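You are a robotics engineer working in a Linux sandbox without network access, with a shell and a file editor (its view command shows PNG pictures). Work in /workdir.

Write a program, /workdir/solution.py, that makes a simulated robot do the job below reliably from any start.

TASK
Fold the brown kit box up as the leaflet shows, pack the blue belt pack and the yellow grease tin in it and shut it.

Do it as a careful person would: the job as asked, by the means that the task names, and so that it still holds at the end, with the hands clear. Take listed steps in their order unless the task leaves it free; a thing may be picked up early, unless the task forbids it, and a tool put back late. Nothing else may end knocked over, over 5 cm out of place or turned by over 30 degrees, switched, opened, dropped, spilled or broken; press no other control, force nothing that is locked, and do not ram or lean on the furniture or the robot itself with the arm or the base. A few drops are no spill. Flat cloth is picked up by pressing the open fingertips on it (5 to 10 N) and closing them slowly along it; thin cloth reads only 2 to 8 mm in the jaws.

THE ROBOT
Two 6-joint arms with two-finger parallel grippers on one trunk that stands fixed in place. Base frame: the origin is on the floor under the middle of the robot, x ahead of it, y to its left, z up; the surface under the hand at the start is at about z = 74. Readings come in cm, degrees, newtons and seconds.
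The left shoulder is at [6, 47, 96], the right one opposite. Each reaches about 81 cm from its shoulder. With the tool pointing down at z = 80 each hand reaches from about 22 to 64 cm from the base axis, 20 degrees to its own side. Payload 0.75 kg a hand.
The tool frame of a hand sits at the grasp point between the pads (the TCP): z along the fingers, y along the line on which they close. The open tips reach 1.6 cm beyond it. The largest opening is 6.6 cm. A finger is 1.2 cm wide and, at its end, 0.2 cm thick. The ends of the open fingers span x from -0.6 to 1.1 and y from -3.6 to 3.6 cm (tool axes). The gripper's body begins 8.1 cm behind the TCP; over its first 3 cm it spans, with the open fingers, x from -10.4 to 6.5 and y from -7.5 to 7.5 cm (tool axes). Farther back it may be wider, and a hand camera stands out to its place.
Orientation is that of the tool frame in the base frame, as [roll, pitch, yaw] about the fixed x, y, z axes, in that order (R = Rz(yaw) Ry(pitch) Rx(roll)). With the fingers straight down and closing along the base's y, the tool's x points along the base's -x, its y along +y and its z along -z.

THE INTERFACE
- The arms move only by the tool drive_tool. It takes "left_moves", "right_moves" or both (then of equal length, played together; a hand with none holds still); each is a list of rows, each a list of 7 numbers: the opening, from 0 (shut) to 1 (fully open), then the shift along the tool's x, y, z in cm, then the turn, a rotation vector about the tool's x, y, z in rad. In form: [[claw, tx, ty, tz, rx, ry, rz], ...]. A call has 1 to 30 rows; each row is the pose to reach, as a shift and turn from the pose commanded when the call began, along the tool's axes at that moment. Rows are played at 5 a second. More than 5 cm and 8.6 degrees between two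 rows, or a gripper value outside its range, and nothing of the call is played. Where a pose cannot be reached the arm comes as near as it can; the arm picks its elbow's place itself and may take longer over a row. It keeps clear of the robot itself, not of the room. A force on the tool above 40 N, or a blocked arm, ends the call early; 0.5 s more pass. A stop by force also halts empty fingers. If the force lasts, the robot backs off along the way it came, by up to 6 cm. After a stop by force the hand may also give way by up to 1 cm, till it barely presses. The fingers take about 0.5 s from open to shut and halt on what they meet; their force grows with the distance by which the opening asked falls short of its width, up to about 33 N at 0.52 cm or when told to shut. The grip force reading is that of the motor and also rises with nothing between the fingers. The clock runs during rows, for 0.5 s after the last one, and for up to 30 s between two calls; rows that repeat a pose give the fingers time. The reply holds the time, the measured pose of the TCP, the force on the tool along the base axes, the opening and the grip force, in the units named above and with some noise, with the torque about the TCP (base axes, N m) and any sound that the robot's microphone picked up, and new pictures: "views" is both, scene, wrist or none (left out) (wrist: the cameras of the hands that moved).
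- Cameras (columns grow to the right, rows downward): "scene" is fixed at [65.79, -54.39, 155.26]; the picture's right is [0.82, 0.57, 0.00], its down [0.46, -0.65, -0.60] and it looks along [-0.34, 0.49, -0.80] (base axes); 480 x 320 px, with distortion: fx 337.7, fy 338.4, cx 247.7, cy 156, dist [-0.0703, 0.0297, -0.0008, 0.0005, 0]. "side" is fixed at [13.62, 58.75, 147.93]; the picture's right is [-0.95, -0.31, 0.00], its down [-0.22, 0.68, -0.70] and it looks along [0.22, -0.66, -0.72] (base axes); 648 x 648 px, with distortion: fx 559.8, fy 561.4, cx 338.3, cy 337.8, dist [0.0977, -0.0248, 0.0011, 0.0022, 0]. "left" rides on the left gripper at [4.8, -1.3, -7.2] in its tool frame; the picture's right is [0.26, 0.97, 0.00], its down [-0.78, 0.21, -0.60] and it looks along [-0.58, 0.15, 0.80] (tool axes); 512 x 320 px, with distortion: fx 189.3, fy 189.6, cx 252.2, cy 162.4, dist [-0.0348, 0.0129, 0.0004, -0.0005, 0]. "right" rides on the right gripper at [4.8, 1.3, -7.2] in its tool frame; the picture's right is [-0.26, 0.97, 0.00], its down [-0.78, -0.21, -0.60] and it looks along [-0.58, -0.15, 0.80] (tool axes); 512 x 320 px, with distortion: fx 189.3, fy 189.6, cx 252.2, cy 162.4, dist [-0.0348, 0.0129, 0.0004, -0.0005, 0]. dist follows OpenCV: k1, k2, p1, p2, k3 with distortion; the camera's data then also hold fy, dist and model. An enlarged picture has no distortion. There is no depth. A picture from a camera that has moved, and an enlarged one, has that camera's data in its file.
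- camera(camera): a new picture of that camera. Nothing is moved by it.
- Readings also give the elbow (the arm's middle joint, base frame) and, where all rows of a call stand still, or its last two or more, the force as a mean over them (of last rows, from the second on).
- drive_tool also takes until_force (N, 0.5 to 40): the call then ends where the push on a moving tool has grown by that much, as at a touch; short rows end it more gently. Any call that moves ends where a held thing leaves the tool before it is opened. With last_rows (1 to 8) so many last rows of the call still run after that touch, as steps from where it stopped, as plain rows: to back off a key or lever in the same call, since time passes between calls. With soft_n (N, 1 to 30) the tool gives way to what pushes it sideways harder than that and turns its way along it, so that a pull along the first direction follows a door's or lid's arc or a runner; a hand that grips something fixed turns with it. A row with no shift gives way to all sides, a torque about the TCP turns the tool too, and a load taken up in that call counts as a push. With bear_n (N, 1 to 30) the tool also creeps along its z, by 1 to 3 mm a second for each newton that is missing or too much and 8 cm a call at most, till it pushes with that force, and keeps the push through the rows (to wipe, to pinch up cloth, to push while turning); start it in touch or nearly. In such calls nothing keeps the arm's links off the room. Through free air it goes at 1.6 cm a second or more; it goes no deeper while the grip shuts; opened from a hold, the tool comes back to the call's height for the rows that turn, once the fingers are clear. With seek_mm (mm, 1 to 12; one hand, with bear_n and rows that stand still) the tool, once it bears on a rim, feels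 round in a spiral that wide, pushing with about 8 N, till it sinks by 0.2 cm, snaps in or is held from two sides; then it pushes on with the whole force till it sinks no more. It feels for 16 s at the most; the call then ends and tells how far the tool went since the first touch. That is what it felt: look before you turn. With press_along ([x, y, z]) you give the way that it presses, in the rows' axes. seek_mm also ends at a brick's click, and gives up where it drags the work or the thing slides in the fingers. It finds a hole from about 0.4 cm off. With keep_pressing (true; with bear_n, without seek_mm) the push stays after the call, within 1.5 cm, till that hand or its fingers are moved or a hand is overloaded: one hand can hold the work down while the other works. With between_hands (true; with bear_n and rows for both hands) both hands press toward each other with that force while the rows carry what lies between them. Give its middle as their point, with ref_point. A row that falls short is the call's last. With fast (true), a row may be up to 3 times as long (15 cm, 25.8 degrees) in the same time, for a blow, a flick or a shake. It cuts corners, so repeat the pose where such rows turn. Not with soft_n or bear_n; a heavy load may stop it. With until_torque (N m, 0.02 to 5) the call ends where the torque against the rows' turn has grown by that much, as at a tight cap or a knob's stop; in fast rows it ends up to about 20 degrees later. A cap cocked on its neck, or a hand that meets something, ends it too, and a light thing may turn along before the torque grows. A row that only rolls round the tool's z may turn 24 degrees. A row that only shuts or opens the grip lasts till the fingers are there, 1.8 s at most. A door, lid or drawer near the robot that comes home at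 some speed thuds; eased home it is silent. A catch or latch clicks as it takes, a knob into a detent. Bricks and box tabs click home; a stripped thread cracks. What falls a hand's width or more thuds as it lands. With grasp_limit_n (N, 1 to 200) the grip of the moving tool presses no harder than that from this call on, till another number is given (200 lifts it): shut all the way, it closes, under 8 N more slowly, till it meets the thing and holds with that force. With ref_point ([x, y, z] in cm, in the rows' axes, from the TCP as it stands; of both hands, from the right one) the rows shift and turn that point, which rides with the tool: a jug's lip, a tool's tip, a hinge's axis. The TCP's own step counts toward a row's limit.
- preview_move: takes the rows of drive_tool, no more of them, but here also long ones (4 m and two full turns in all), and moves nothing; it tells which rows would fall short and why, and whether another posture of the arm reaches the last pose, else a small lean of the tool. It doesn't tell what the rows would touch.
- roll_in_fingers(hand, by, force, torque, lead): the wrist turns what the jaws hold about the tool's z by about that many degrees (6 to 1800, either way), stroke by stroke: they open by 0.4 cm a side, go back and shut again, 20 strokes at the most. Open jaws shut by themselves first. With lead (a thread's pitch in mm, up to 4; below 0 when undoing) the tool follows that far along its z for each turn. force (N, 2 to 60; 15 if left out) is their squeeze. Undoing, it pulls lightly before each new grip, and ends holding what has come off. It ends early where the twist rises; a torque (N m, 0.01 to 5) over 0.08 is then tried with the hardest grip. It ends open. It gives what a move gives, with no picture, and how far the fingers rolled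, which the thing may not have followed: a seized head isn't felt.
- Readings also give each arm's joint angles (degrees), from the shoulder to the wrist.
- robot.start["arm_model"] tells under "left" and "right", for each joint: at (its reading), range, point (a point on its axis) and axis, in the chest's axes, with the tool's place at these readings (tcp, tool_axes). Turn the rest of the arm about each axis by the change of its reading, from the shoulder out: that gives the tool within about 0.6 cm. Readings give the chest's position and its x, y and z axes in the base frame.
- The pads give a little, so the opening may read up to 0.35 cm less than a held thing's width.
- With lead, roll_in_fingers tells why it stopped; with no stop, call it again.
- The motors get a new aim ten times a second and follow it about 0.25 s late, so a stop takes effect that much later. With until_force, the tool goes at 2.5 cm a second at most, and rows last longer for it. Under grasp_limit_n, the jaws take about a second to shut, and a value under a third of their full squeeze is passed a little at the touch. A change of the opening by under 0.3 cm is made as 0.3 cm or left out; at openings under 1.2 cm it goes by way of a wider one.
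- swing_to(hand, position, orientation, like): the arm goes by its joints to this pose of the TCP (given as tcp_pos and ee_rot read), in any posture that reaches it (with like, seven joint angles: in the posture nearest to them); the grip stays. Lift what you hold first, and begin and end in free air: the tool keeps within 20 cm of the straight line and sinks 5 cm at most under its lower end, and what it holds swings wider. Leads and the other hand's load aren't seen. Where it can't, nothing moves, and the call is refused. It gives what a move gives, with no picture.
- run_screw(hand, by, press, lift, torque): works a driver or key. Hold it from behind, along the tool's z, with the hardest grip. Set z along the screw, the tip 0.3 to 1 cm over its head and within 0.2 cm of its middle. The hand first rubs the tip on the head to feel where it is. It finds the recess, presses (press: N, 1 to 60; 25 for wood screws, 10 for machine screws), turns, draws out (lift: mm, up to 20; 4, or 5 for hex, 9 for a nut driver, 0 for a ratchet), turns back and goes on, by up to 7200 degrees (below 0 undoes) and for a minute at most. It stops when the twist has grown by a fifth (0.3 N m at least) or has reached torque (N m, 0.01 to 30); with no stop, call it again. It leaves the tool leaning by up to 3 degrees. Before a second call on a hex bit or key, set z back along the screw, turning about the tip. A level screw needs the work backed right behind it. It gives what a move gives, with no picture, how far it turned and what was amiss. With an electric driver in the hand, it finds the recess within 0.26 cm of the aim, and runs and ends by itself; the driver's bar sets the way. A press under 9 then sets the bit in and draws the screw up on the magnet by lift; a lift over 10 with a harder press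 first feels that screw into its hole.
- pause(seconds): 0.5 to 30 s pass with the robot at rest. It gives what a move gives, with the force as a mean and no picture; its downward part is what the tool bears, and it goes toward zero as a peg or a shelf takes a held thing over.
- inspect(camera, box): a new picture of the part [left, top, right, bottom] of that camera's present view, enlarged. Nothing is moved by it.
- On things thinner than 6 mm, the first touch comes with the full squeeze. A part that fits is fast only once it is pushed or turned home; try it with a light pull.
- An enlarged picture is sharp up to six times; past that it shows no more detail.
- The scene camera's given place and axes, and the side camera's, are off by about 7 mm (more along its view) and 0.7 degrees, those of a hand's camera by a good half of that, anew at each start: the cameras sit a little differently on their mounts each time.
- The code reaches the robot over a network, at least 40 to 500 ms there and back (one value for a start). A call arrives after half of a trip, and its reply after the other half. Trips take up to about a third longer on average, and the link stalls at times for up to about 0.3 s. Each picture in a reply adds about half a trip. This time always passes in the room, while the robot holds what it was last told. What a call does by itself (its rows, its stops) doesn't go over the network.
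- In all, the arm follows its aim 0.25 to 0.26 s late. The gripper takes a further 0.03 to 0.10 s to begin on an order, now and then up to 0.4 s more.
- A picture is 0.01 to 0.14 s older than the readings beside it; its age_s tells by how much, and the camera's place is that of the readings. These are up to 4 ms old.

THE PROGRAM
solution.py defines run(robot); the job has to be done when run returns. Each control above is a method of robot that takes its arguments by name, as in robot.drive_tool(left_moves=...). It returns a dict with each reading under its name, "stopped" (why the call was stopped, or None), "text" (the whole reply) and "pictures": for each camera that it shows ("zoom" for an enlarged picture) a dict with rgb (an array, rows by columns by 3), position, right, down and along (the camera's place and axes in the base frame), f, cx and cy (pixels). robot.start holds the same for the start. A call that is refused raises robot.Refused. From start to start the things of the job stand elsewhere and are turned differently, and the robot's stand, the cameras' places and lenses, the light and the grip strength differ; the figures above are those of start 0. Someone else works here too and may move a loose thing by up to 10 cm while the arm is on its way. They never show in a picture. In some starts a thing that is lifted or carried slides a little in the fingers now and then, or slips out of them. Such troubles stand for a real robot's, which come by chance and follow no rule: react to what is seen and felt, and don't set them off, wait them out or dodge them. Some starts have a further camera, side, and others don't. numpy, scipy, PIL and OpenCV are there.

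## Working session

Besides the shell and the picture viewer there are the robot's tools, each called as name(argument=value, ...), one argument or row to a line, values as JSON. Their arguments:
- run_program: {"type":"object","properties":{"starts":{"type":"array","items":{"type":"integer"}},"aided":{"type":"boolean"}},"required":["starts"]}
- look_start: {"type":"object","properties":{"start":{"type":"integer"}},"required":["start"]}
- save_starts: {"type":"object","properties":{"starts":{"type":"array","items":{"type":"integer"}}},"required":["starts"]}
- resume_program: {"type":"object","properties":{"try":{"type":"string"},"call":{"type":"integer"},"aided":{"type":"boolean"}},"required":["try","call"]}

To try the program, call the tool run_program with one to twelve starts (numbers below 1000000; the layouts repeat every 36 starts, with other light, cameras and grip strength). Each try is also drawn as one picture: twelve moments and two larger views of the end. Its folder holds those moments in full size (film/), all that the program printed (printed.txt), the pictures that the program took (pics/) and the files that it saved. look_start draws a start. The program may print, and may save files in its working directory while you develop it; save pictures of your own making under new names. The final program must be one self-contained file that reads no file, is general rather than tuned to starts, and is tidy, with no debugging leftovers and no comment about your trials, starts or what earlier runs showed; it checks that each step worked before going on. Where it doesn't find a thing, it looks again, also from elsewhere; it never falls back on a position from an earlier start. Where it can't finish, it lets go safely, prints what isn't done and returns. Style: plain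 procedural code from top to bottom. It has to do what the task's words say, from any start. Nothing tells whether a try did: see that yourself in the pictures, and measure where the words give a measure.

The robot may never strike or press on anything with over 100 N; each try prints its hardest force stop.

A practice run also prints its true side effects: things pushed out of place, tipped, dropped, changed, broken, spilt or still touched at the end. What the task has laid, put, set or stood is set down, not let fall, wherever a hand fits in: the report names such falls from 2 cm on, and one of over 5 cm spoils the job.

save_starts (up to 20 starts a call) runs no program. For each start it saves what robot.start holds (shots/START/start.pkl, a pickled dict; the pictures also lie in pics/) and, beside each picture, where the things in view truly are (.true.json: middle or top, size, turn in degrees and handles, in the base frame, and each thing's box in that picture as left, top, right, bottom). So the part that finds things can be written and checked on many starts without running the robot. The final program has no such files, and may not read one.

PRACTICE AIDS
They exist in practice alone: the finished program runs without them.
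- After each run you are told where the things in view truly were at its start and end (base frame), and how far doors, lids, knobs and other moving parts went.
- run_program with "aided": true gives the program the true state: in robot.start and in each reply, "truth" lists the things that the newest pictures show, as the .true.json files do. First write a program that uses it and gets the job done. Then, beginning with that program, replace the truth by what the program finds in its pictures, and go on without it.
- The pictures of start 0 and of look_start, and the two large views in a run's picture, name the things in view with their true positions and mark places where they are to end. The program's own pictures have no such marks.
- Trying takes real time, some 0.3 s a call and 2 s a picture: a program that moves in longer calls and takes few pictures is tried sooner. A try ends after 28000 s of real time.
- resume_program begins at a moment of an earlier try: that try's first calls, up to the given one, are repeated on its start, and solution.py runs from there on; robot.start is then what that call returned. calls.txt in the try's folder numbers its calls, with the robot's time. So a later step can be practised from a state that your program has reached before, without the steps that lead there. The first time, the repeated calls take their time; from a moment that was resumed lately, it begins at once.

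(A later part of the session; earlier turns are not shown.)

View /workdir/v/a.png

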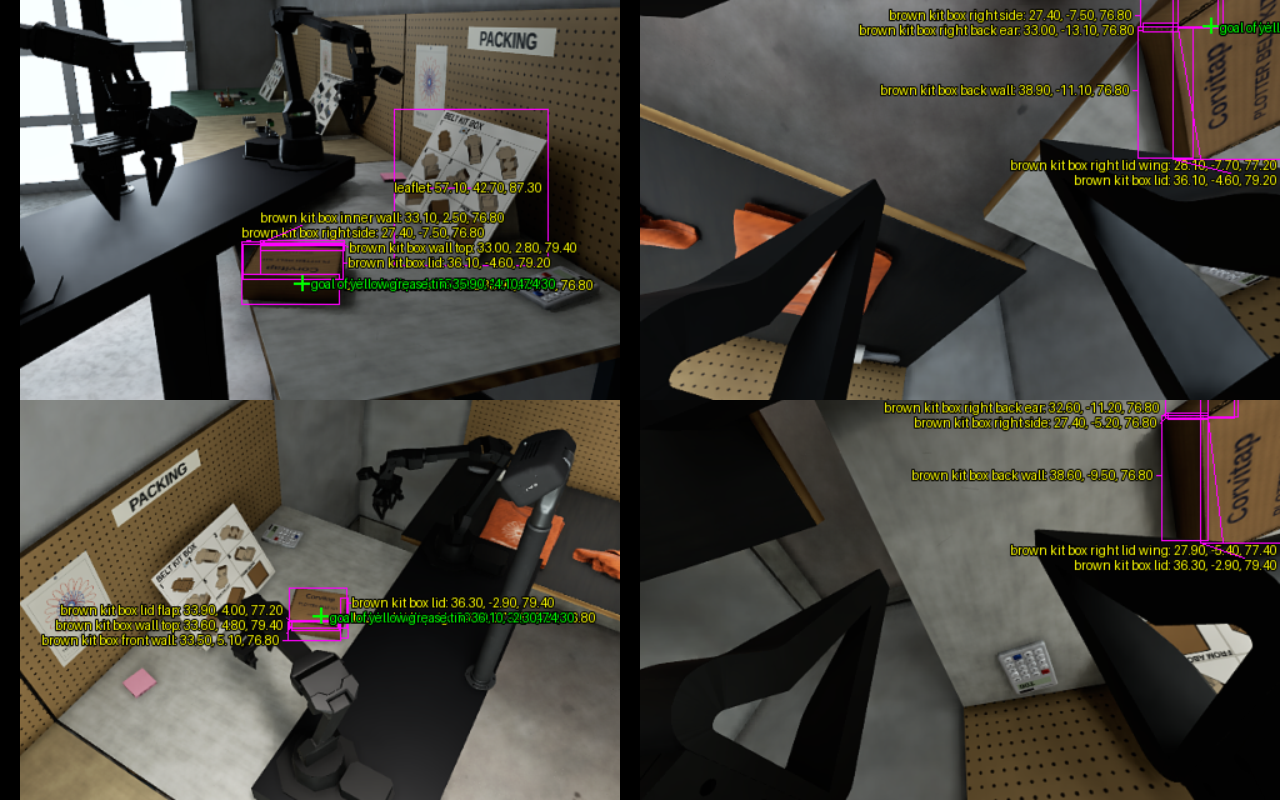

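run_program(
  starts=[7205,7217,7202,7213,7219,7201,7232,7203],
)

```text
start 7205: the program ran to its end; ended at 1022 s after 392 calls; force stops 0; side effects: none; picture: runs/123_start7205/film.png
truly, at the start (base frame, cm): brown kit box middle [32.2, -1.6, 74.1], turned -26.0 degrees; blue belt pack middle [29.7, -28.6, 75.0], turned 138.0 degrees; brown kit box inside top [32.3, -1.5, 74.3], turned -26.0 degrees; yellow grease tin middle [43.1, -32.1, 75.0], turned 33.0 degrees; brown kit box back wall middle [36.8, 7.6, 74.1], turned to -0.0 degrees (shut 90.0, open 0.0); brown kit box right side middle [42.8, -6.9, 74.1], turned to 0.0 degrees (shut 90.0, open 0.0); brown kit box right back ear middle [47.4, 2.3, 74.1], turned to 0.0 degrees (shut 90.0, open 0.0); brown kit box left side middle [21.7, 3.6, 74.1], turned to 0.0 degrees (shut 90.0, open 0.0); brown kit box front wall middle [27.7, -10.9, 74.1], turned to -0.0 degrees (shut 90.0, open 0.0); brown kit box left back ear middle [26.2, 12.8, 74.1], turned to 0.0 degrees (shut 90.0, open 0.0); brown kit box lid middle [41.2, 16.4, 74.1], turned to 0.0 degrees (shut 90.0, open 0.0); brown kit box wall top middle [26.4, -13.6, 74.1], turned to -0.0 degrees (shut 90.0, open 0.0); brown kit box right front ear middle [38.3, -16.0, 74.1], turned to -0.0 degrees (shut 90.0, open 0.0); brown kit box right lid wing middle [50.9, 12.0, 74.1], turned to 0.0 degrees (shut 90.0, open 0.0); brown kit box left front ear middle [17.1, -5.6, 74.1], turned to -0.0 degrees (shut 90.0, open 0.0); leaflet middle [63.0, -6.0, 87.3], turned -96.0 degrees
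truly, at the end (base frame, cm): brown kit box middle [32.4, -6.2, 74.1], turned -24.0 degrees; blue belt pack middle [29.1, -4.9, 75.3], turned -114.0 degrees; brown kit box inside top [32.5, -6.0, 74.3], turned -24.0 degrees; yellow grease tin middle [35.5, -7.3, 75.3], turned 25.0 degrees; brown kit box wall top middle [29.4, -12.9, 79.5], turned to 88.7 degrees (shut 90.0, open 0.0); brown kit box right front ear middle [35.1, -15.4, 76.8], turned to 89.6 degrees (shut 90.0, open 0.0); brown kit box front wall middle [29.2, -13.2, 76.8], turned to 89.5 degrees (shut 90.0, open 0.0); brown kit box inner wall middle [29.5, -12.5, 76.9], turned to 90.5 degrees (shut 90.0, open 0.0); brown kit box lid flap middle [29.7, -12.2, 76.7], turned to 86.7 degrees (shut 90.0, open 0.0); brown kit box right side middle [40.8, -9.9, 76.8], turned to 89.6 degrees (shut 90.0, open 0.0); brown kit box right lid wing middle [40.5, -9.4, 77.2], turned to 88.5 degrees (shut 90.0, open 0.0); brown kit box lid middle [32.7, -5.6, 79.2], turned to 93.3 degrees (shut 90.0, open 0.0); brown kit box left back ear middle [29.7, 3.1, 76.8], turned to 89.5 degrees (shut 90.0, open 0.0); brown kit box left lid wing middle [24.6, -2.2, 77.2], turned to 88.0 degrees (shut 90.0, open 0.0); brown kit box left side middle [24.0, -2.4, 76.8], turned to 89.5 degrees (shut 90.0, open 0.0); brown kit box right back ear middle [41.1, -2.1, 76.8], turned to 90.3 degrees (shut 90.0, open 0.0)
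truly, parts that move: brown kit box back wall turns from 90 (shut) to 0 (open) degrees: -0 at the start, -0.8 to 90.5 on the way, 88.7 at the end; brown kit box right side turns from 90 (shut) to 0 (open) degrees: 0 at the start, 0 to 156.8 on the way, 89.6 at the end; brown kit box right back ear turns from 90 (shut) to 0 (open) degrees: 0 at the start, -61.7 to 172 on the way, 90.3 at the end; brown kit box left side turns from 90 (shut) to 0 (open) degrees: 0 at the start, 0 to 161.7 on the way, 89.5 at the end; brown kit box front wall turns from 90 (shut) to 0 (open) degrees: -0 at the start, -0.1 to 90.5 on the way, 89.5 at the end; brown kit box left back ear turns from 90 (shut) to 0 (open) degrees: 0 at the start, -78.9 to 172 on the way, 89.5 at the end; brown kit box lid turns from 90 (shut) to 0 (open) degrees: 0 at the start, -0.2 to 93.3 on the way, 93.3 at the end; brown kit box wall top turns from 90 (shut) to 0 (open) degrees: -0 at the start, -0.1 to 90.3 on the way, 88.7 at the end
The box is folded, packed and shut.

start 7217: the program ran to its end; ended at 1051 s after 403 calls; force stops 0; side effects: none; picture: runs/123_start7217/film.png
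truly, at the start (base frame, cm): brown kit box middle [32.6, 4.0, 74.1], turned 17.0 degrees; blue belt pack middle [42.5, -27.1, 75.0], turned 36.0 degrees; brown kit box inside top [32.6, 4.2, 74.3], turned 17.0 degrees; yellow grease tin middle [25.8, -24.6, 75.0], turned 34.0 degrees; brown kit box inner wall middle [37.4, -11.5, 74.1], turned to -0.0 degrees (shut 90.0, open 0.0); brown kit box back wall middle [29.6, 13.9, 74.1], turned to -0.0 degrees (shut 90.0, open 0.0); brown kit box left side middle [21.3, 0.5, 74.1], turned to 0.0 degrees (shut 90.0, open 0.0); calculator middle [70.1, -36.5, 75.0], turned -81.0 degrees; brown kit box left back ear middle [18.3, 10.4, 74.1], turned to 0.0 degrees (shut 90.0, open 0.0); brown kit box wall top middle [36.5, -8.7, 74.1], turned to -0.0 degrees (shut 90.0, open 0.0); brown kit box front wall middle [35.7, -5.9, 74.1], turned to -0.0 degrees (shut 90.0, open 0.0); brown kit box left front ear middle [24.3, -9.3, 74.1], turned to -0.0 degrees (shut 90.0, open 0.0); brown kit box right side middle [43.9, 7.5, 74.1], turned to 0.0 degrees (shut 90.0, open 0.0); brown kit box right back ear middle [40.9, 17.3, 74.1], turned to 0.0 degrees (shut 90.0, open 0.0); brown kit box lid middle [26.7, 23.3, 74.1], turned to 0.0 degrees (shut 90.0, open 0.0); brown kit box left lid wing middle [16.4, 20.4, 74.1], turned to 0.0 degrees (shut 90.0, open 0.0)
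truly, at the end (base frame, cm): brown kit box middle [32.9, -7.2, 74.1], turned -26.0 degrees; blue belt pack middle [29.6, -5.7, 75.3], turned 64.0 degrees; brown kit box inside top [33.0, -7.0, 74.3], turned -26.0 degrees; yellow grease tin middle [36.4, -8.2, 75.3], turned 58.0 degrees; brown kit box wall top middle [29.7, -13.8, 79.5], turned to 88.2 degrees (shut 90.0, open 0.0); brown kit box right front ear middle [35.4, -16.5, 76.8], turned to 89.6 degrees (shut 90.0, open 0.0); brown kit box front wall middle [29.6, -14.1, 76.8], turned to 89.5 degrees (shut 90.0, open 0.0); brown kit box lid flap middle [30.1, -13.1, 77.3], turned to 87.5 degrees (shut 90.0, open 0.0); brown kit box inner wall middle [29.9, -13.5, 76.9], turned to 91.0 degrees (shut 90.0, open 0.0); brown kit box left front ear middle [24.1, -11.1, 76.8], turned to 89.6 degrees (shut 90.0, open 0.0); brown kit box right lid wing middle [40.8, -10.5, 77.4], turned to 92.9 degrees (shut 90.0, open 0.0); brown kit box right side middle [41.2, -11.1, 76.8], turned to 89.3 degrees (shut 90.0, open 0.0); brown kit box lid middle [33.2, -6.5, 79.5], turned to 92.2 degrees (shut 90.0, open 0.0); brown kit box left lid wing middle [25.2, -3.0, 77.4], turned to 87.9 degrees (shut 90.0, open 0.0); brown kit box left side middle [24.6, -3.2, 76.8], turned to 89.3 degrees (shut 90.0, open 0.0); brown kit box left back ear middle [30.5, 2.2, 76.8], turned to 89.4 degrees (shut 90.0, open 0.0)
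truly, parts that move: brown kit box inner wall turns from 90 (shut) to 0 (open) degrees: -0 at the start, -0 to 131.4 on the way, 91 at the end; brown kit box back wall turns from 90 (shut) to 0 (open) degrees: -0 at the start, -0.6 to 90.5 on the way, 87.6 at the end; brown kit box left side turns from 90 (shut) to 0 (open) degrees: 0 at the start, 0 to 158.3 on the way, 89.3 at the end; brown kit box left back ear turns from 90 (shut) to 0 (open) degrees: 0 at the start, -61.2 to 172 on the way, 89.4 at the end; brown kit box wall top turns from 90 (shut) to 0 (open) degrees: -0 at the start, -0 to 89.4 on the way, 88.2 at the end; brown kit box front wall turns from 90 (shut) to 0 (open) degrees: -0 at the start, -0.1 to 90.6 on the way, 89.5 at the end; brown kit box left front ear turns from 90 (shut) to 0 (open) degrees: -0 at the start, -69.9 to 172 on the way, 89.6 at the end; brown kit box right side turns from 90 (shut) to 0 (open) degrees: 0 at the start, 0 to 159.8 on the way, 89.3 at the end
The box is folded, packed and shut.

start 7202: the program ran to its end; ended at 1067 s after 408 calls; force stops 0; side effects: none; picture: runs/123_start7202/film.png
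truly, at the start (base frame, cm): brown kit box middle [26.0, 0.8, 74.1], turned 20.0 degrees; blue belt pack middle [38.0, -39.3, 75.0], turned -76.0 degrees; brown kit box inside top [25.9, 1.0, 74.3], turned 20.0 degrees; yellow grease tin middle [33.4, -27.2, 75.0], turned 11.0 degrees; brown kit box front wall middle [29.4, -8.9, 74.1], turned to -0.0 degrees (shut 90.0, open 0.0); brown kit box right side middle [37.1, 4.7, 74.1], turned to -0.0 degrees (shut 90.0, open 0.0); brown kit box back wall middle [22.5, 10.5, 74.1], turned to -0.0 degrees (shut 90.0, open 0.0); brown kit box wall top middle [30.4, -11.8, 74.1], turned to -0.0 degrees (shut 90.0, open 0.0); brown kit box right front ear middle [40.5, -4.9, 74.1], turned to -0.0 degrees (shut 90.0, open 0.0); brown kit box left side middle [14.8, -3.2, 74.1], turned to -0.0 degrees (shut 90.0, open 0.0); brown kit box right back ear middle [33.7, 14.4, 74.1], turned to 0.0 degrees (shut 90.0, open 0.0); brown kit box inner wall middle [31.4, -14.5, 74.1], turned to -0.0 degrees (shut 90.0, open 0.0); brown kit box left front ear middle [18.3, -12.8, 74.1], turned to -0.0 degrees (shut 90.0, open 0.0); brown kit box lid middle [19.2, 19.8, 74.1], turned to -0.0 degrees (shut 90.0, open 0.0); brown kit box right lid wing middle [29.2, 23.7, 74.1], turned to 0.0 degrees (shut 90.0, open 0.0); calculator middle [70.1, -36.5, 75.0], turned -81.0 degrees
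truly, at the end (base frame, cm): brown kit box middle [32.3, 23.6, 74.1], turned -17.0 degrees; blue belt pack middle [28.7, 24.6, 75.3], turned 72.0 degrees; brown kit box inside top [32.4, 23.8, 74.3], turned -17.0 degrees; yellow grease tin middle [35.9, 23.0, 75.3], turned -41.0 degrees; brown kit box lid middle [32.6, 24.3, 79.6], turned to 90.9 degrees (shut 90.0, open 0.0); brown kit box back wall middle [34.6, 31.0, 76.8], turned to 87.5 degrees (shut 90.0, open 0.0); brown kit box left lid wing middle [24.1, 26.5, 77.6], turned to 88.9 degrees (shut 90.0, open 0.0); brown kit box left side middle [23.6, 26.3, 76.8], turned to 90.1 degrees (shut 90.0, open 0.0); brown kit box right back ear middle [40.4, 28.8, 76.7], turned to 89.5 degrees (shut 90.0, open 0.0); brown kit box wall top middle [30.2, 16.6, 79.4], turned to 94.2 degrees (shut 90.0, open 0.0); brown kit box right lid wing middle [40.8, 21.4, 77.6], turned to 89.2 degrees (shut 90.0, open 0.0); brown kit box lid flap middle [30.4, 17.4, 77.6], turned to 88.6 degrees (shut 90.0, open 0.0); brown kit box left front ear middle [24.3, 18.4, 76.8], turned to 89.6 degrees (shut 90.0, open 0.0); brown kit box right side middle [41.0, 20.9, 76.8], turned to 91.2 degrees (shut 90.0, open 0.0); brown kit box inner wall middle [30.3, 16.9, 76.8], turned to 85.0 degrees (shut 90.0, open 0.0); brown kit box front wall middle [30.1, 16.2, 76.8], turned to 89.5 degrees (shut 90.0, open 0.0)
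truly, parts that move: brown kit box front wall turns from 90 (shut) to 0 (open) degrees: -0 at the start, -0 to 90.3 on the way, 89.5 at the end; brown kit box right side turns from 90 (shut) to 0 (open) degrees: -0 at the start, -0 to 160.8 on the way, 91.2 at the end; brown kit box back wall turns from 90 (shut) to 0 (open) degrees: -0 at the start, -1.4 to 90.6 on the way, 87.5 at the end; brown kit box wall top turns from 90 (shut) to 0 (open) degrees: -0 at the start, -0.2 to 97.7 on the way, 94.2 at the end; brown kit box right front ear turns from 90 (shut) to 0 (open) degrees: -0 at the start, -77.3 to 172 on the way, 89.6 at the end; brown kit box left side turns from 90 (shut) to 0 (open) degrees: -0 at the start, -0 to 161.5 on the way, 90.1 at the end; brown kit box right back ear turns from 90 (shut) to 0 (open) degrees: 0 at the start, -77.3 to 172 on the way, 89.5 at the end; brown kit box inner wall turns from 90 (shut) to 0 (open) degrees: -0 at the start, -0 to 109.3 on the way, 85 at the end
The box is folded, packed and shut.

start 7213: the program ran to its end; ended at 1100 s after 435 calls; force stops 0; side effects: none; picture: runs/123_start7213/film.png
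truly, at the start (base frame, cm): brown kit box middle [34.2, 7.4, 74.1], turned 34.0 degrees; blue belt pack middle [26.3, -26.7, 75.0], turned -145.0 degrees; brown kit box inside top [34.1, 7.6, 74.3], turned 34.0 degrees; yellow grease tin middle [45.3, -15.8, 75.0], turned -74.0 degrees; brown kit box back wall middle [28.4, 16.0, 74.1], turned to -0.0 degrees (shut 90.0, open 0.0); brown kit box right side middle [44.0, 14.1, 74.1], turned to -0.0 degrees (shut 90.0, open 0.0); brown kit box front wall middle [40.0, -1.1, 74.1], turned to -0.0 degrees (shut 90.0, open 0.0); brown kit box left side middle [24.4, 0.8, 74.1], turned to 0.0 degrees (shut 90.0, open 0.0); brown kit box right back ear middle [38.2, 22.5, 74.1], turned to 0.0 degrees (shut 90.0, open 0.0); brown kit box wall top middle [41.7, -3.6, 74.1], turned to -0.0 degrees (shut 90.0, open 0.0); brown kit box right front ear middle [49.7, 5.6, 74.1], turned to -0.0 degrees (shut 90.0, open 0.0); brown kit box left back ear middle [18.7, 9.3, 74.1], turned to 0.0 degrees (shut 90.0, open 0.0); brown kit box inner wall middle [43.3, -6.0, 74.1], turned to -0.0 degrees (shut 90.0, open 0.0); brown kit box left front ear middle [30.2, -7.7, 74.1], turned to -0.0 degrees (shut 90.0, open 0.0); brown kit box lid middle [22.9, 24.1, 74.1], turned to -0.0 degrees (shut 90.0, open 0.0); brown kit box right lid wing middle [31.6, 30.4, 74.1], turned to 0.0 degrees (shut 90.0, open 0.0)
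truly, at the end (base frame, cm): brown kit box middle [34.7, -6.0, 74.1], turned -24.0 degrees; blue belt pack middle [31.5, -4.6, 75.3], turned -114.0 degrees; brown kit box inside top [34.8, -5.9, 74.3], turned -24.0 degrees; yellow grease tin middle [37.8, -7.0, 75.3], turned -110.0 degrees; brown kit box wall top middle [31.7, -12.8, 79.5], turned to 88.9 degrees (shut 90.0, open 0.0); brown kit box right front ear middle [37.4, -15.3, 76.8], turned to 89.6 degrees (shut 90.0, open 0.0); brown kit box front wall middle [31.6, -13.1, 76.8], turned to 89.5 degrees (shut 90.0, open 0.0); brown kit box inner wall middle [31.9, -12.4, 76.9], turned to 90.3 degrees (shut 90.0, open 0.0); brown kit box lid flap middle [32.0, -12.0, 76.7], turned to 85.6 degrees (shut 90.0, open 0.0); brown kit box left front ear middle [26.0, -10.2, 76.8], turned to 89.6 degrees (shut 90.0, open 0.0); brown kit box right side middle [43.1, -9.8, 76.8], turned to 89.7 degrees (shut 90.0, open 0.0); brown kit box lid middle [35.0, -5.4, 79.2], turned to 94.2 degrees (shut 90.0, open 0.0); brown kit box right lid wing middle [42.9, -9.2, 77.1], turned to 88.1 degrees (shut 90.0, open 0.0); brown kit box left back ear middle [32.0, 3.2, 76.8], turned to 89.5 degrees (shut 90.0, open 0.0); brown kit box left lid wing middle [27.0, -2.1, 77.1], turned to 92.5 degrees (shut 90.0, open 0.0); brown kit box left side middle [26.3, -2.3, 76.8], turned to 89.6 degrees (shut 90.0, open 0.0)
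truly, parts that move: brown kit box back wall turns from 90 (shut) to 0 (open) degrees: -0 at the start, -0.9 to 90.5 on the way, 88 at the end; brown kit box right side turns from 90 (shut) to 0 (open) degrees: -0 at the start, -0 to 160 on the way, 89.7 at the end; brown kit box front wall turns from 90 (shut) to 0 (open) degrees: -0 at the start, -0.1 to 90.6 on the way, 89.5 at the end; brown kit box left side turns from 90 (shut) to 0 (open) degrees: 0 at the start, 0 to 159 on the way, 89.6 at the end; brown kit box right back ear turns from 90 (shut) to 0 (open) degrees: 0 at the start, -74.7 to 172 on the way, 89.5 at the end; brown kit box wall top turns from 90 (shut) to 0 (open) degrees: -0 at the start, -0 to 90.6 on the way, 88.9 at the end; brown kit box right front ear turns from 90 (shut) to 0 (open) degrees: -0 at the start, -74.8 to 172 on the way, 89.6 at the end; brown kit box left back ear turns from 90 (shut) to 0 (open) degrees: 0 at the start, -72.1 to 172 on the way, 89.5 at the end
The box is folded, packed and shut.

start 7219: the program ran to its end; ended at 1159 s after 447 calls; force stops 1, the hardest at 45 N; side effects: none; picture: runs/123_start7219/film.png
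truly, at the start (base frame, cm): brown kit box middle [37.8, 4.9, 74.1], turned -9.0 degrees; blue belt pack middle [33.6, -28.1, 75.0], turned 93.0 degrees; brown kit box inside top [37.9, 5.1, 74.3], turned -9.0 degrees; yellow grease tin middle [45.0, -22.9, 75.0], turned -48.0 degrees; brown kit box inner wall middle [35.4, -11.2, 74.1], turned to -0.0 degrees (shut 90.0, open 0.0); brown kit box left side middle [26.2, 6.6, 74.1], turned to -0.0 degrees (shut 90.0, open 0.0); brown kit box left back ear middle [27.7, 16.8, 74.1], turned to 0.0 degrees (shut 90.0, open 0.0); brown kit box wall top middle [35.9, -8.3, 74.1], turned to -0.0 degrees (shut 90.0, open 0.0); brown kit box left front ear middle [24.6, -3.5, 74.1], turned to -0.0 degrees (shut 90.0, open 0.0); brown kit box right front ear middle [48.0, -7.0, 74.1], turned to -0.0 degrees (shut 90.0, open 0.0); brown kit box back wall middle [39.4, 15.1, 74.1], turned to -0.0 degrees (shut 90.0, open 0.0); brown kit box front wall middle [36.3, -5.3, 74.1], turned to -0.0 degrees (shut 90.0, open 0.0); brown kit box left lid wing middle [30.3, 26.7, 74.1], turned to 0.0 degrees (shut 90.0, open 0.0); brown kit box right side middle [49.5, 3.1, 74.1], turned to -0.0 degrees (shut 90.0, open 0.0); brown kit box lid middle [40.8, 24.8, 74.1], turned to 0.0 degrees (shut 90.0, open 0.0); brown kit box right back ear middle [51.0, 13.3, 74.1], turned to 0.0 degrees (shut 90.0, open 0.0)
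truly, at the end (base frame, cm): brown kit box middle [32.6, -4.9, 74.1], turned -29.0 degrees; blue belt pack middle [29.5, -2.4, 75.3], turned 61.0 degrees; brown kit box inside top [32.7, -4.8, 74.3], turned -29.0 degrees; yellow grease tin middle [35.6, -6.2, 75.3], turned -97.0 degrees; brown kit box right front ear middle [34.5, -14.4, 76.8], turned to 89.6 degrees (shut 90.0, open 0.0); brown kit box wall top middle [29.0, -11.3, 79.4], turned to 91.2 degrees (shut 90.0, open 0.0); brown kit box front wall middle [28.9, -11.6, 76.8], turned to 89.5 degrees (shut 90.0, open 0.0); brown kit box inner wall middle [29.2, -11.0, 76.8], turned to 88.0 degrees (shut 90.0, open 0.0); brown kit box lid flap middle [29.4, -10.6, 77.0], turned to 86.5 degrees (shut 90.0, open 0.0); brown kit box left front ear middle [23.6, -8.2, 76.8], turned to 89.6 degrees (shut 90.0, open 0.0); brown kit box right side middle [40.6, -9.4, 76.8], turned to 89.7 degrees (shut 90.0, open 0.0); brown kit box right lid wing middle [40.3, -8.8, 77.3], turned to 93.6 degrees (shut 90.0, open 0.0); brown kit box lid middle [33.0, -4.3, 79.3], turned to 93.2 degrees (shut 90.0, open 0.0); brown kit box left back ear middle [30.8, 4.6, 76.8], turned to 89.5 degrees (shut 90.0, open 0.0); brown kit box back wall middle [36.5, 1.9, 76.8], turned to 87.7 degrees (shut 90.0, open 0.0); brown kit box left lid wing middle [25.4, -0.3, 77.3], turned to 93.7 degrees (shut 90.0, open 0.0)
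truly, parts that move: brown kit box inner wall turns from 90 (shut) to 0 (open) degrees: -0 at the start, -0.7 to 129.5 on the way, 88 at the end; brown kit box left side turns from 90 (shut) to 0 (open) degrees: -0 at the start, -0 to 160.5 on the way, 89.6 at the end; brown kit box left back ear turns from 90 (shut) to 0 (open) degrees: 0 at the start, -76.5 to 172 on the way, 89.5 at the end; brown kit box wall top turns from 90 (shut) to 0 (open) degrees: -0 at the start, -0.7 to 94.4 on the way, 91.2 at the end; brown kit box left front ear turns from 90 (shut) to 0 (open) degrees: -0 at the start, -76.6 to 172 on the way, 89.6 at the end; brown kit box right front ear turns from 90 (shut) to 0 (open) degrees: -0 at the start, -71.4 to 172 on the way, 89.6 at the end; brown kit box back wall turns from 90 (shut) to 0 (open) degrees: -0 at the start, -0.9 to 90.5 on the way, 87.7 at the end; brown kit box front wall turns from 90 (shut) to 0 (open) degrees: -0 at the start, -0.1 to 90.5 on the way, 89.5 at the end
Trying again, since a hand was stopped in row 14 (right hand): the force on the tool passed its limit at 45 N (the readings are from after the stop); the commanded pose is now the measured one
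The box is folded, packed and shut.

start 7201: the program ran to its end; ended at 1174 s after 453 calls; force stops 0; side effects: none; picture: runs/123_start7201/film.png
truly, at the start (base frame, cm): brown kit box middle [39.8, 12.0, 74.1], turned 7.0 degrees; blue belt pack middle [23.9, -25.6, 75.0], turned 13.0 degrees; brown kit box inside top [39.8, 12.2, 74.3], turned 7.0 degrees; yellow grease tin middle [43.2, -13.0, 75.0], turned -49.0 degrees; brown kit box left side middle [28.0, 10.6, 74.1], turned to -0.0 degrees (shut 90.0, open 0.0); brown kit box left back ear middle [26.9, 20.8, 74.1], turned to 0.0 degrees (shut 90.0, open 0.0); brown kit box back wall middle [38.6, 22.3, 74.1], turned to -0.0 degrees (shut 90.0, open 0.0); brown kit box left front ear middle [29.2, 0.5, 74.1], turned to -0.0 degrees (shut 90.0, open 0.0); brown kit box front wall middle [41.0, 1.7, 74.1], turned to -0.0 degrees (shut 90.0, open 0.0); brown kit box inner wall middle [41.6, -4.2, 74.1], turned to -0.0 degrees (shut 90.0, open 0.0); brown kit box wall top middle [41.3, -1.2, 74.1], turned to -0.0 degrees (shut 90.0, open 0.0); brown kit box right side middle [51.5, 13.4, 74.1], turned to -0.0 degrees (shut 90.0, open 0.0); brown kit box right back ear middle [50.3, 23.5, 74.1], turned to 0.0 degrees (shut 90.0, open 0.0); brown kit box right front ear middle [52.7, 3.2, 74.1], turned to -0.0 degrees (shut 90.0, open 0.0); brown kit box left lid wing middle [26.8, 31.1, 74.1], turned to 0.0 degrees (shut 90.0, open 0.0); brown kit box lid middle [37.5, 32.0, 74.1], turned to 0.0 degrees (shut 90.0, open 0.0)
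truly, at the end (base frame, cm): brown kit box middle [32.2, -1.3, 74.1], turned -23.0 degrees; blue belt pack middle [28.9, 0.8, 75.3], turned 67.0 degrees; brown kit box inside top [32.3, -1.1, 74.3], turned -23.0 degrees; yellow grease tin middle [35.0, -2.3, 75.3], turned -27.0 degrees; brown kit box wall top middle [29.3, -8.0, 79.5], turned to 90.1 degrees (shut 90.0, open 0.0); brown kit box right front ear middle [35.0, -10.5, 76.8], turned to 89.6 degrees (shut 90.0, open 0.0); brown kit box left back ear middle [29.4, 7.9, 76.8], turned to 89.8 degrees (shut 90.0, open 0.0); brown kit box front wall middle [29.1, -8.3, 76.8], turned to 89.5 degrees (shut 90.0, open 0.0); brown kit box inner wall middle [29.4, -7.7, 76.8], turned to 89.2 degrees (shut 90.0, open 0.0); brown kit box lid flap middle [29.6, -7.3, 76.9], turned to 86.4 degrees (shut 90.0, open 0.0); brown kit box back wall middle [35.3, 5.8, 76.8], turned to 87.9 degrees (shut 90.0, open 0.0); brown kit box left front ear middle [23.5, -5.5, 76.8], turned to 89.6 degrees (shut 90.0, open 0.0); brown kit box right side middle [40.6, -4.9, 76.8], turned to 89.8 degrees (shut 90.0, open 0.0); brown kit box right lid wing middle [40.4, -4.4, 77.3], turned to 89.0 degrees (shut 90.0, open 0.0); brown kit box left lid wing middle [24.3, 2.6, 77.3], turned to 88.0 degrees (shut 90.0, open 0.0); brown kit box lid middle [32.5, -0.6, 79.3], turned to 93.4 degrees (shut 90.0, open 0.0)
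truly, parts that move: brown kit box left side turns from 90 (shut) to 0 (open) degrees: -0 at the start, -0 to 160.5 on the way, 89.5 at the end; brown kit box left back ear turns from 90 (shut) to 0 (open) degrees: 0 at the start, -75.8 to 172 on the way, 89.8 at the end; brown kit box back wall turns from 90 (shut) to 0 (open) degrees: -0 at the start, -0.5 to 90.5 on the way, 87.9 at the end; brown kit box left front ear turns from 90 (shut) to 0 (open) degrees: -0 at the start, -75.9 to 172 on the way, 89.6 at the end; brown kit box front wall turns from 90 (shut) to 0 (open) degrees: -0 at the start, -0.2 to 90.6 on the way, 89.5 at the end; brown kit box inner wall turns from 90 (shut) to 0 (open) degrees: -0 at the start, -0 to 137.1 on the way, 89.2 at the end; brown kit box wall top turns from 90 (shut) to 0 (open) degrees: -0 at the start, -0.1 to 90.7 on the way, 90.1 at the end; brown kit box right side turns from 90 (shut) to 0 (open) degrees: -0 at the start, -0 to 160.2 on the way, 89.8 at the end
The box is folded, packed and shut.

start 7232: the program ran to its end; ended at 1028 s after 419 calls; force stops 1, the hardest at 42 N; side effects: none; picture: runs/123_start7232/film.png
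truly, at the start (base frame, cm): brown kit box middle [34.8, 1.3, 74.1], turned 15.0 degrees; blue belt pack middle [35.4, -36.8, 75.0], turned 112.0 degrees; brown kit box inside top [34.8, 1.4, 74.3], turned 15.0 degrees; yellow grease tin middle [40.2, -22.2, 75.0], turned 121.0 degrees; brown kit box inner wall middle [39.0, -14.4, 74.1], turned to -0.0 degrees (shut 90.0, open 0.0); brown kit box left side middle [23.4, -1.7, 74.1], turned to 0.0 degrees (shut 90.0, open 0.0); brown kit box left back ear middle [20.8, 8.2, 74.1], turned to 0.0 degrees (shut 90.0, open 0.0); brown kit box back wall middle [32.2, 11.3, 74.1], turned to -0.0 degrees (shut 90.0, open 0.0); brown kit box wall top middle [38.3, -11.6, 74.1], turned to -0.0 degrees (shut 90.0, open 0.0); brown kit box left front ear middle [26.1, -11.7, 74.1], turned to -0.0 degrees (shut 90.0, open 0.0); brown kit box front wall middle [37.5, -8.7, 74.1], turned to -0.0 degrees (shut 90.0, open 0.0); brown kit box right side middle [46.3, 4.3, 74.1], turned to 0.0 degrees (shut 90.0, open 0.0); brown kit box left lid wing middle [19.3, 18.3, 74.1], turned to 0.0 degrees (shut 90.0, open 0.0); brown kit box lid middle [29.7, 20.7, 74.1], turned to 0.0 degrees (shut 90.0, open 0.0); brown kit box right back ear middle [43.6, 14.2, 74.1], turned to 0.0 degrees (shut 90.0, open 0.0); brown kit box right front ear middle [48.9, -5.6, 74.1], turned to -0.0 degrees (shut 90.0, open 0.0)
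truly, at the end (base frame, cm): brown kit box middle [31.5, -5.1, 74.1], turned -34.0 degrees; blue belt pack middle [34.5, -7.5, 75.3], turned -124.0 degrees; brown kit box inside top [31.6, -4.9, 74.3], turned -34.0 degrees; yellow grease tin middle [28.9, -3.0, 75.3], turned -159.0 degrees; brown kit box wall top middle [27.4, -11.2, 79.4], turned to 94.2 degrees (shut 90.0, open 0.0); brown kit box lid flap middle [28.0, -10.4, 80.3], turned to 93.2 degrees (shut 90.0, open 0.0); brown kit box front wall middle [27.2, -11.5, 76.8], turned to 89.5 degrees (shut 90.0, open 0.0); brown kit box inner wall middle [27.6, -10.9, 76.8], turned to 85.0 degrees (shut 90.0, open 0.0); brown kit box right front ear middle [32.6, -14.6, 76.8], turned to 89.6 degrees (shut 90.0, open 0.0); brown kit box left front ear middle [22.3, -7.8, 76.7], turned to 89.6 degrees (shut 90.0, open 0.0); brown kit box lid middle [32.0, -4.3, 81.0], turned to 81.0 degrees (shut 90.0, open 0.0); brown kit box right lid wing middle [38.9, -9.7, 79.1], turned to 88.0 degrees (shut 90.0, open 0.0); brown kit box right side middle [39.1, -10.2, 76.8], turned to 89.9 degrees (shut 90.0, open 0.0); brown kit box left lid wing middle [24.3, 0.0, 79.1], turned to 89.1 degrees (shut 90.0, open 0.0); brown kit box left side middle [23.9, 0.0, 76.8], turned to 91.2 degrees (shut 90.0, open 0.0); brown kit box back wall middle [35.8, 1.4, 76.8], turned to 86.5 degrees (shut 90.0, open 0.0)
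truly, parts that move: brown kit box inner wall turns from 90 (shut) to 0 (open) degrees: -0 at the start, -0 to 106.1 on the way, 85 at the end; brown kit box left side turns from 90 (shut) to 0 (open) degrees: 0 at the start, 0 to 161.6 on the way, 91.2 at the end; brown kit box left back ear turns from 90 (shut) to 0 (open) degrees: 0 at the start, -78.9 to 172 on the way, 89.5 at the end; brown kit box back wall turns from 90 (shut) to 0 (open) degrees: -0 at the start, -0.6 to 90.5 on the way, 86.5 at the end; brown kit box wall top turns from 90 (shut) to 0 (open) degrees: -0 at the start, -0 to 98.6 on the way, 94.2 at the end; brown kit box left front ear turns from 90 (shut) to 0 (open) degrees: -0 at the start, -78.9 to 172 on the way, 89.6 at the end; brown kit box front wall turns from 90 (shut) to 0 (open) degrees: -0 at the start, -0.1 to 90.5 on the way, 89.5 at the end; brown kit box right side turns from 90 (shut) to 0 (open) degrees: 0 at the start, 0 to 160.4 on the way, 89.9 at the end
Trying again, since a hand was stopped in row 29 (left hand): the force on the tool passed its limit at 42 N (the readings are from after the stop); the commanded pose is now the measured one
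Stopped, since it found no way there; nothing moved. Not done: shutting the lid.
The right hand stays where it is, since it found no way there; nothing moved.

start 7203: the program ran to its end; ended at 1296 s after 447 calls; force stops 0; side effects: none; picture: runs/123_start7203/film.png
truly, at the start (base frame, cm): brown kit box middle [39.1, 1.7, 74.1], turned 22.0 degrees; blue belt pack middle [39.9, -28.1, 75.0], turned -62.0 degrees; brown kit box inside top [39.0, 1.9, 74.3], turned 22.0 degrees; yellow grease tin middle [59.2, -22.9, 75.0], turned 170.0 degrees; brown kit box back wall middle [35.2, 11.3, 74.1], turned to -0.0 degrees (shut 90.0, open 0.0); brown kit box inner wall middle [45.2, -13.3, 74.1], turned to -0.0 degrees (shut 90.0, open 0.0); brown kit box left side middle [28.1, -2.7, 74.1], turned to 0.0 degrees (shut 90.0, open 0.0); brown kit box left back ear middle [24.3, 6.8, 74.1], turned to 0.0 degrees (shut 90.0, open 0.0); brown kit box wall top middle [44.1, -10.6, 74.1], turned to -0.0 degrees (shut 90.0, open 0.0); brown kit box front wall middle [43.0, -7.8, 74.1], turned to -0.0 degrees (shut 90.0, open 0.0); brown kit box right side middle [50.0, 6.2, 74.1], turned to -0.0 degrees (shut 90.0, open 0.0); brown kit box right back ear middle [46.1, 15.7, 74.1], turned to 0.0 degrees (shut 90.0, open 0.0); brown kit box lid middle [31.5, 20.4, 74.1], turned to -0.0 degrees (shut 90.0, open 0.0); brown kit box left front ear middle [32.0, -12.2, 74.1], turned to -0.0 degrees (shut 90.0, open 0.0); brown kit box left lid wing middle [21.4, 16.6, 74.1], turned to 0.0 degrees (shut 90.0, open 0.0); brown kit box right front ear middle [53.9, -3.3, 74.1], turned to -0.0 degrees (shut 90.0, open 0.0)
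truly, at the end (base frame, cm): brown kit box middle [32.4, -2.3, 74.1], turned -27.0 degrees; blue belt pack middle [35.5, -3.5, 75.3], turned 62.0 degrees; brown kit box inside top [32.5, -2.2, 74.3], turned -27.0 degrees; yellow grease tin middle [29.6, -0.2, 75.3], turned -48.0 degrees; brown kit box right front ear middle [34.6, -11.7, 76.8], turned to 89.6 degrees (shut 90.0, open 0.0); brown kit box wall top middle [29.0, -8.9, 79.4], turned to 92.1 degrees (shut 90.0, open 0.0); brown kit box front wall middle [28.9, -9.2, 76.8], turned to 89.5 degrees (shut 90.0, open 0.0); brown kit box inner wall middle [29.2, -8.5, 76.8], turned to 87.1 degrees (shut 90.0, open 0.0); brown kit box lid flap middle [29.4, -8.1, 76.7], turned to 85.5 degrees (shut 90.0, open 0.0); brown kit box left back ear middle [30.2, 7.1, 76.8], turned to 89.5 degrees (shut 90.0, open 0.0); brown kit box left front ear middle [23.5, -6.0, 76.8], turned to 89.6 degrees (shut 90.0, open 0.0); brown kit box back wall middle [36.0, 4.6, 76.8], turned to 87.7 degrees (shut 90.0, open 0.0); brown kit box right side middle [40.5, -6.5, 76.8], turned to 89.7 degrees (shut 90.0, open 0.0); brown kit box right lid wing middle [40.3, -5.9, 77.2], turned to 90.4 degrees (shut 90.0, open 0.0); brown kit box lid middle [32.7, -1.7, 79.2], turned to 94.3 degrees (shut 90.0, open 0.0); brown kit box left lid wing middle [24.9, 2.0, 77.2], turned to 90.8 degrees (shut 90.0, open 0.0)
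truly, parts that move: brown kit box back wall turns from 90 (shut) to 0 (open) degrees: -0 at the start, -1.3 to 90.6 on the way, 87.7 at the end; brown kit box inner wall turns from 90 (shut) to 0 (open) degrees: -0 at the start, -0 to 124 on the way, 87.1 at the end; brown kit box left side turns from 90 (shut) to 0 (open) degrees: 0 at the start, 0 to 159.6 on the way, 89.6 at the end; brown kit box left back ear turns from 90 (shut) to 0 (open) degrees: 0 at the start, -73 to 172 on the way, 89.5 at the end; brown kit box wall top turns from 90 (shut) to 0 (open) degrees: -0 at the start, -0.1 to 94.6 on the way, 92.1 at the end; brown kit box front wall turns from 90 (shut) to 0 (open) degrees: -0 at the start, -0.1 to 90.8 on the way, 89.5 at the end; brown kit box right side turns from 90 (shut) to 0 (open) degrees: -0 at the start, -0 to 160.5 on the way, 89.7 at the end; brown kit box right back ear turns from 90 (shut) to 0 (open) degrees: 0 at the start, -76.2 to 172 on the way, 89.5 at the end
The box is folded, packed and shut.
```

```bash
cd /workdir && tail -45 runs/123_start7232/calls.txt | cut -c1-260; ls runs/123_start7232/pics | tail -6
```

```text
373 933.6 s drive_tool
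374 935.4 s drive_tool
375 936.4 s drive_tool
376 937.4 s drive_tool
377 938.3 s drive_tool
378 940.1 s drive_tool
379 941.1 s drive_tool
380 942.0 s drive_tool
381 943.0 s drive_tool
382 947.0 s drive_tool
383 950.1 s drive_tool
384 951.1 s drive_tool
385 952.1 s drive_tool
386 958.4 s drive_tool
387 963.4 s drive_tool
388 965.9 s drive_tool
389 971.2 s drive_tool
390 971.3 s camera
391 978.8 s drive_tool
392 979.8 s drive_tool
393 981.1 s drive_tool
394 982.7 s drive_tool
395 985.6 s drive_tool
396 985.6 s camera
397 987.8 s drive_tool
398 990.9 s drive_tool
399 993.9 s drive_tool
400 1000.5 s drive_tool
401 1003.0 s drive_tool
402 1004.8 s drive_tool
403 1005.8 s drive_tool
404 1006.8 s drive_tool
405 1007.7 s drive_tool
406 1009.5 s drive_tool
407 1010.5 s drive_tool
408 1011.5 s drive_tool
409 1012.4 s drive_tool
410 1014.2 s drive_tool
411 1015.1 s drive_tool
412 1016.9 s drive_tool
413 1019.9 s drive_tool
414 1020.7 s swing_to
415 1025.4 s drive_tool
416 1026.7 s drive_tool
417 1027.4 s swing_to
408_left.json
408_left.png
440_right.json
440_right.png
447_left.json
447_left.png
```

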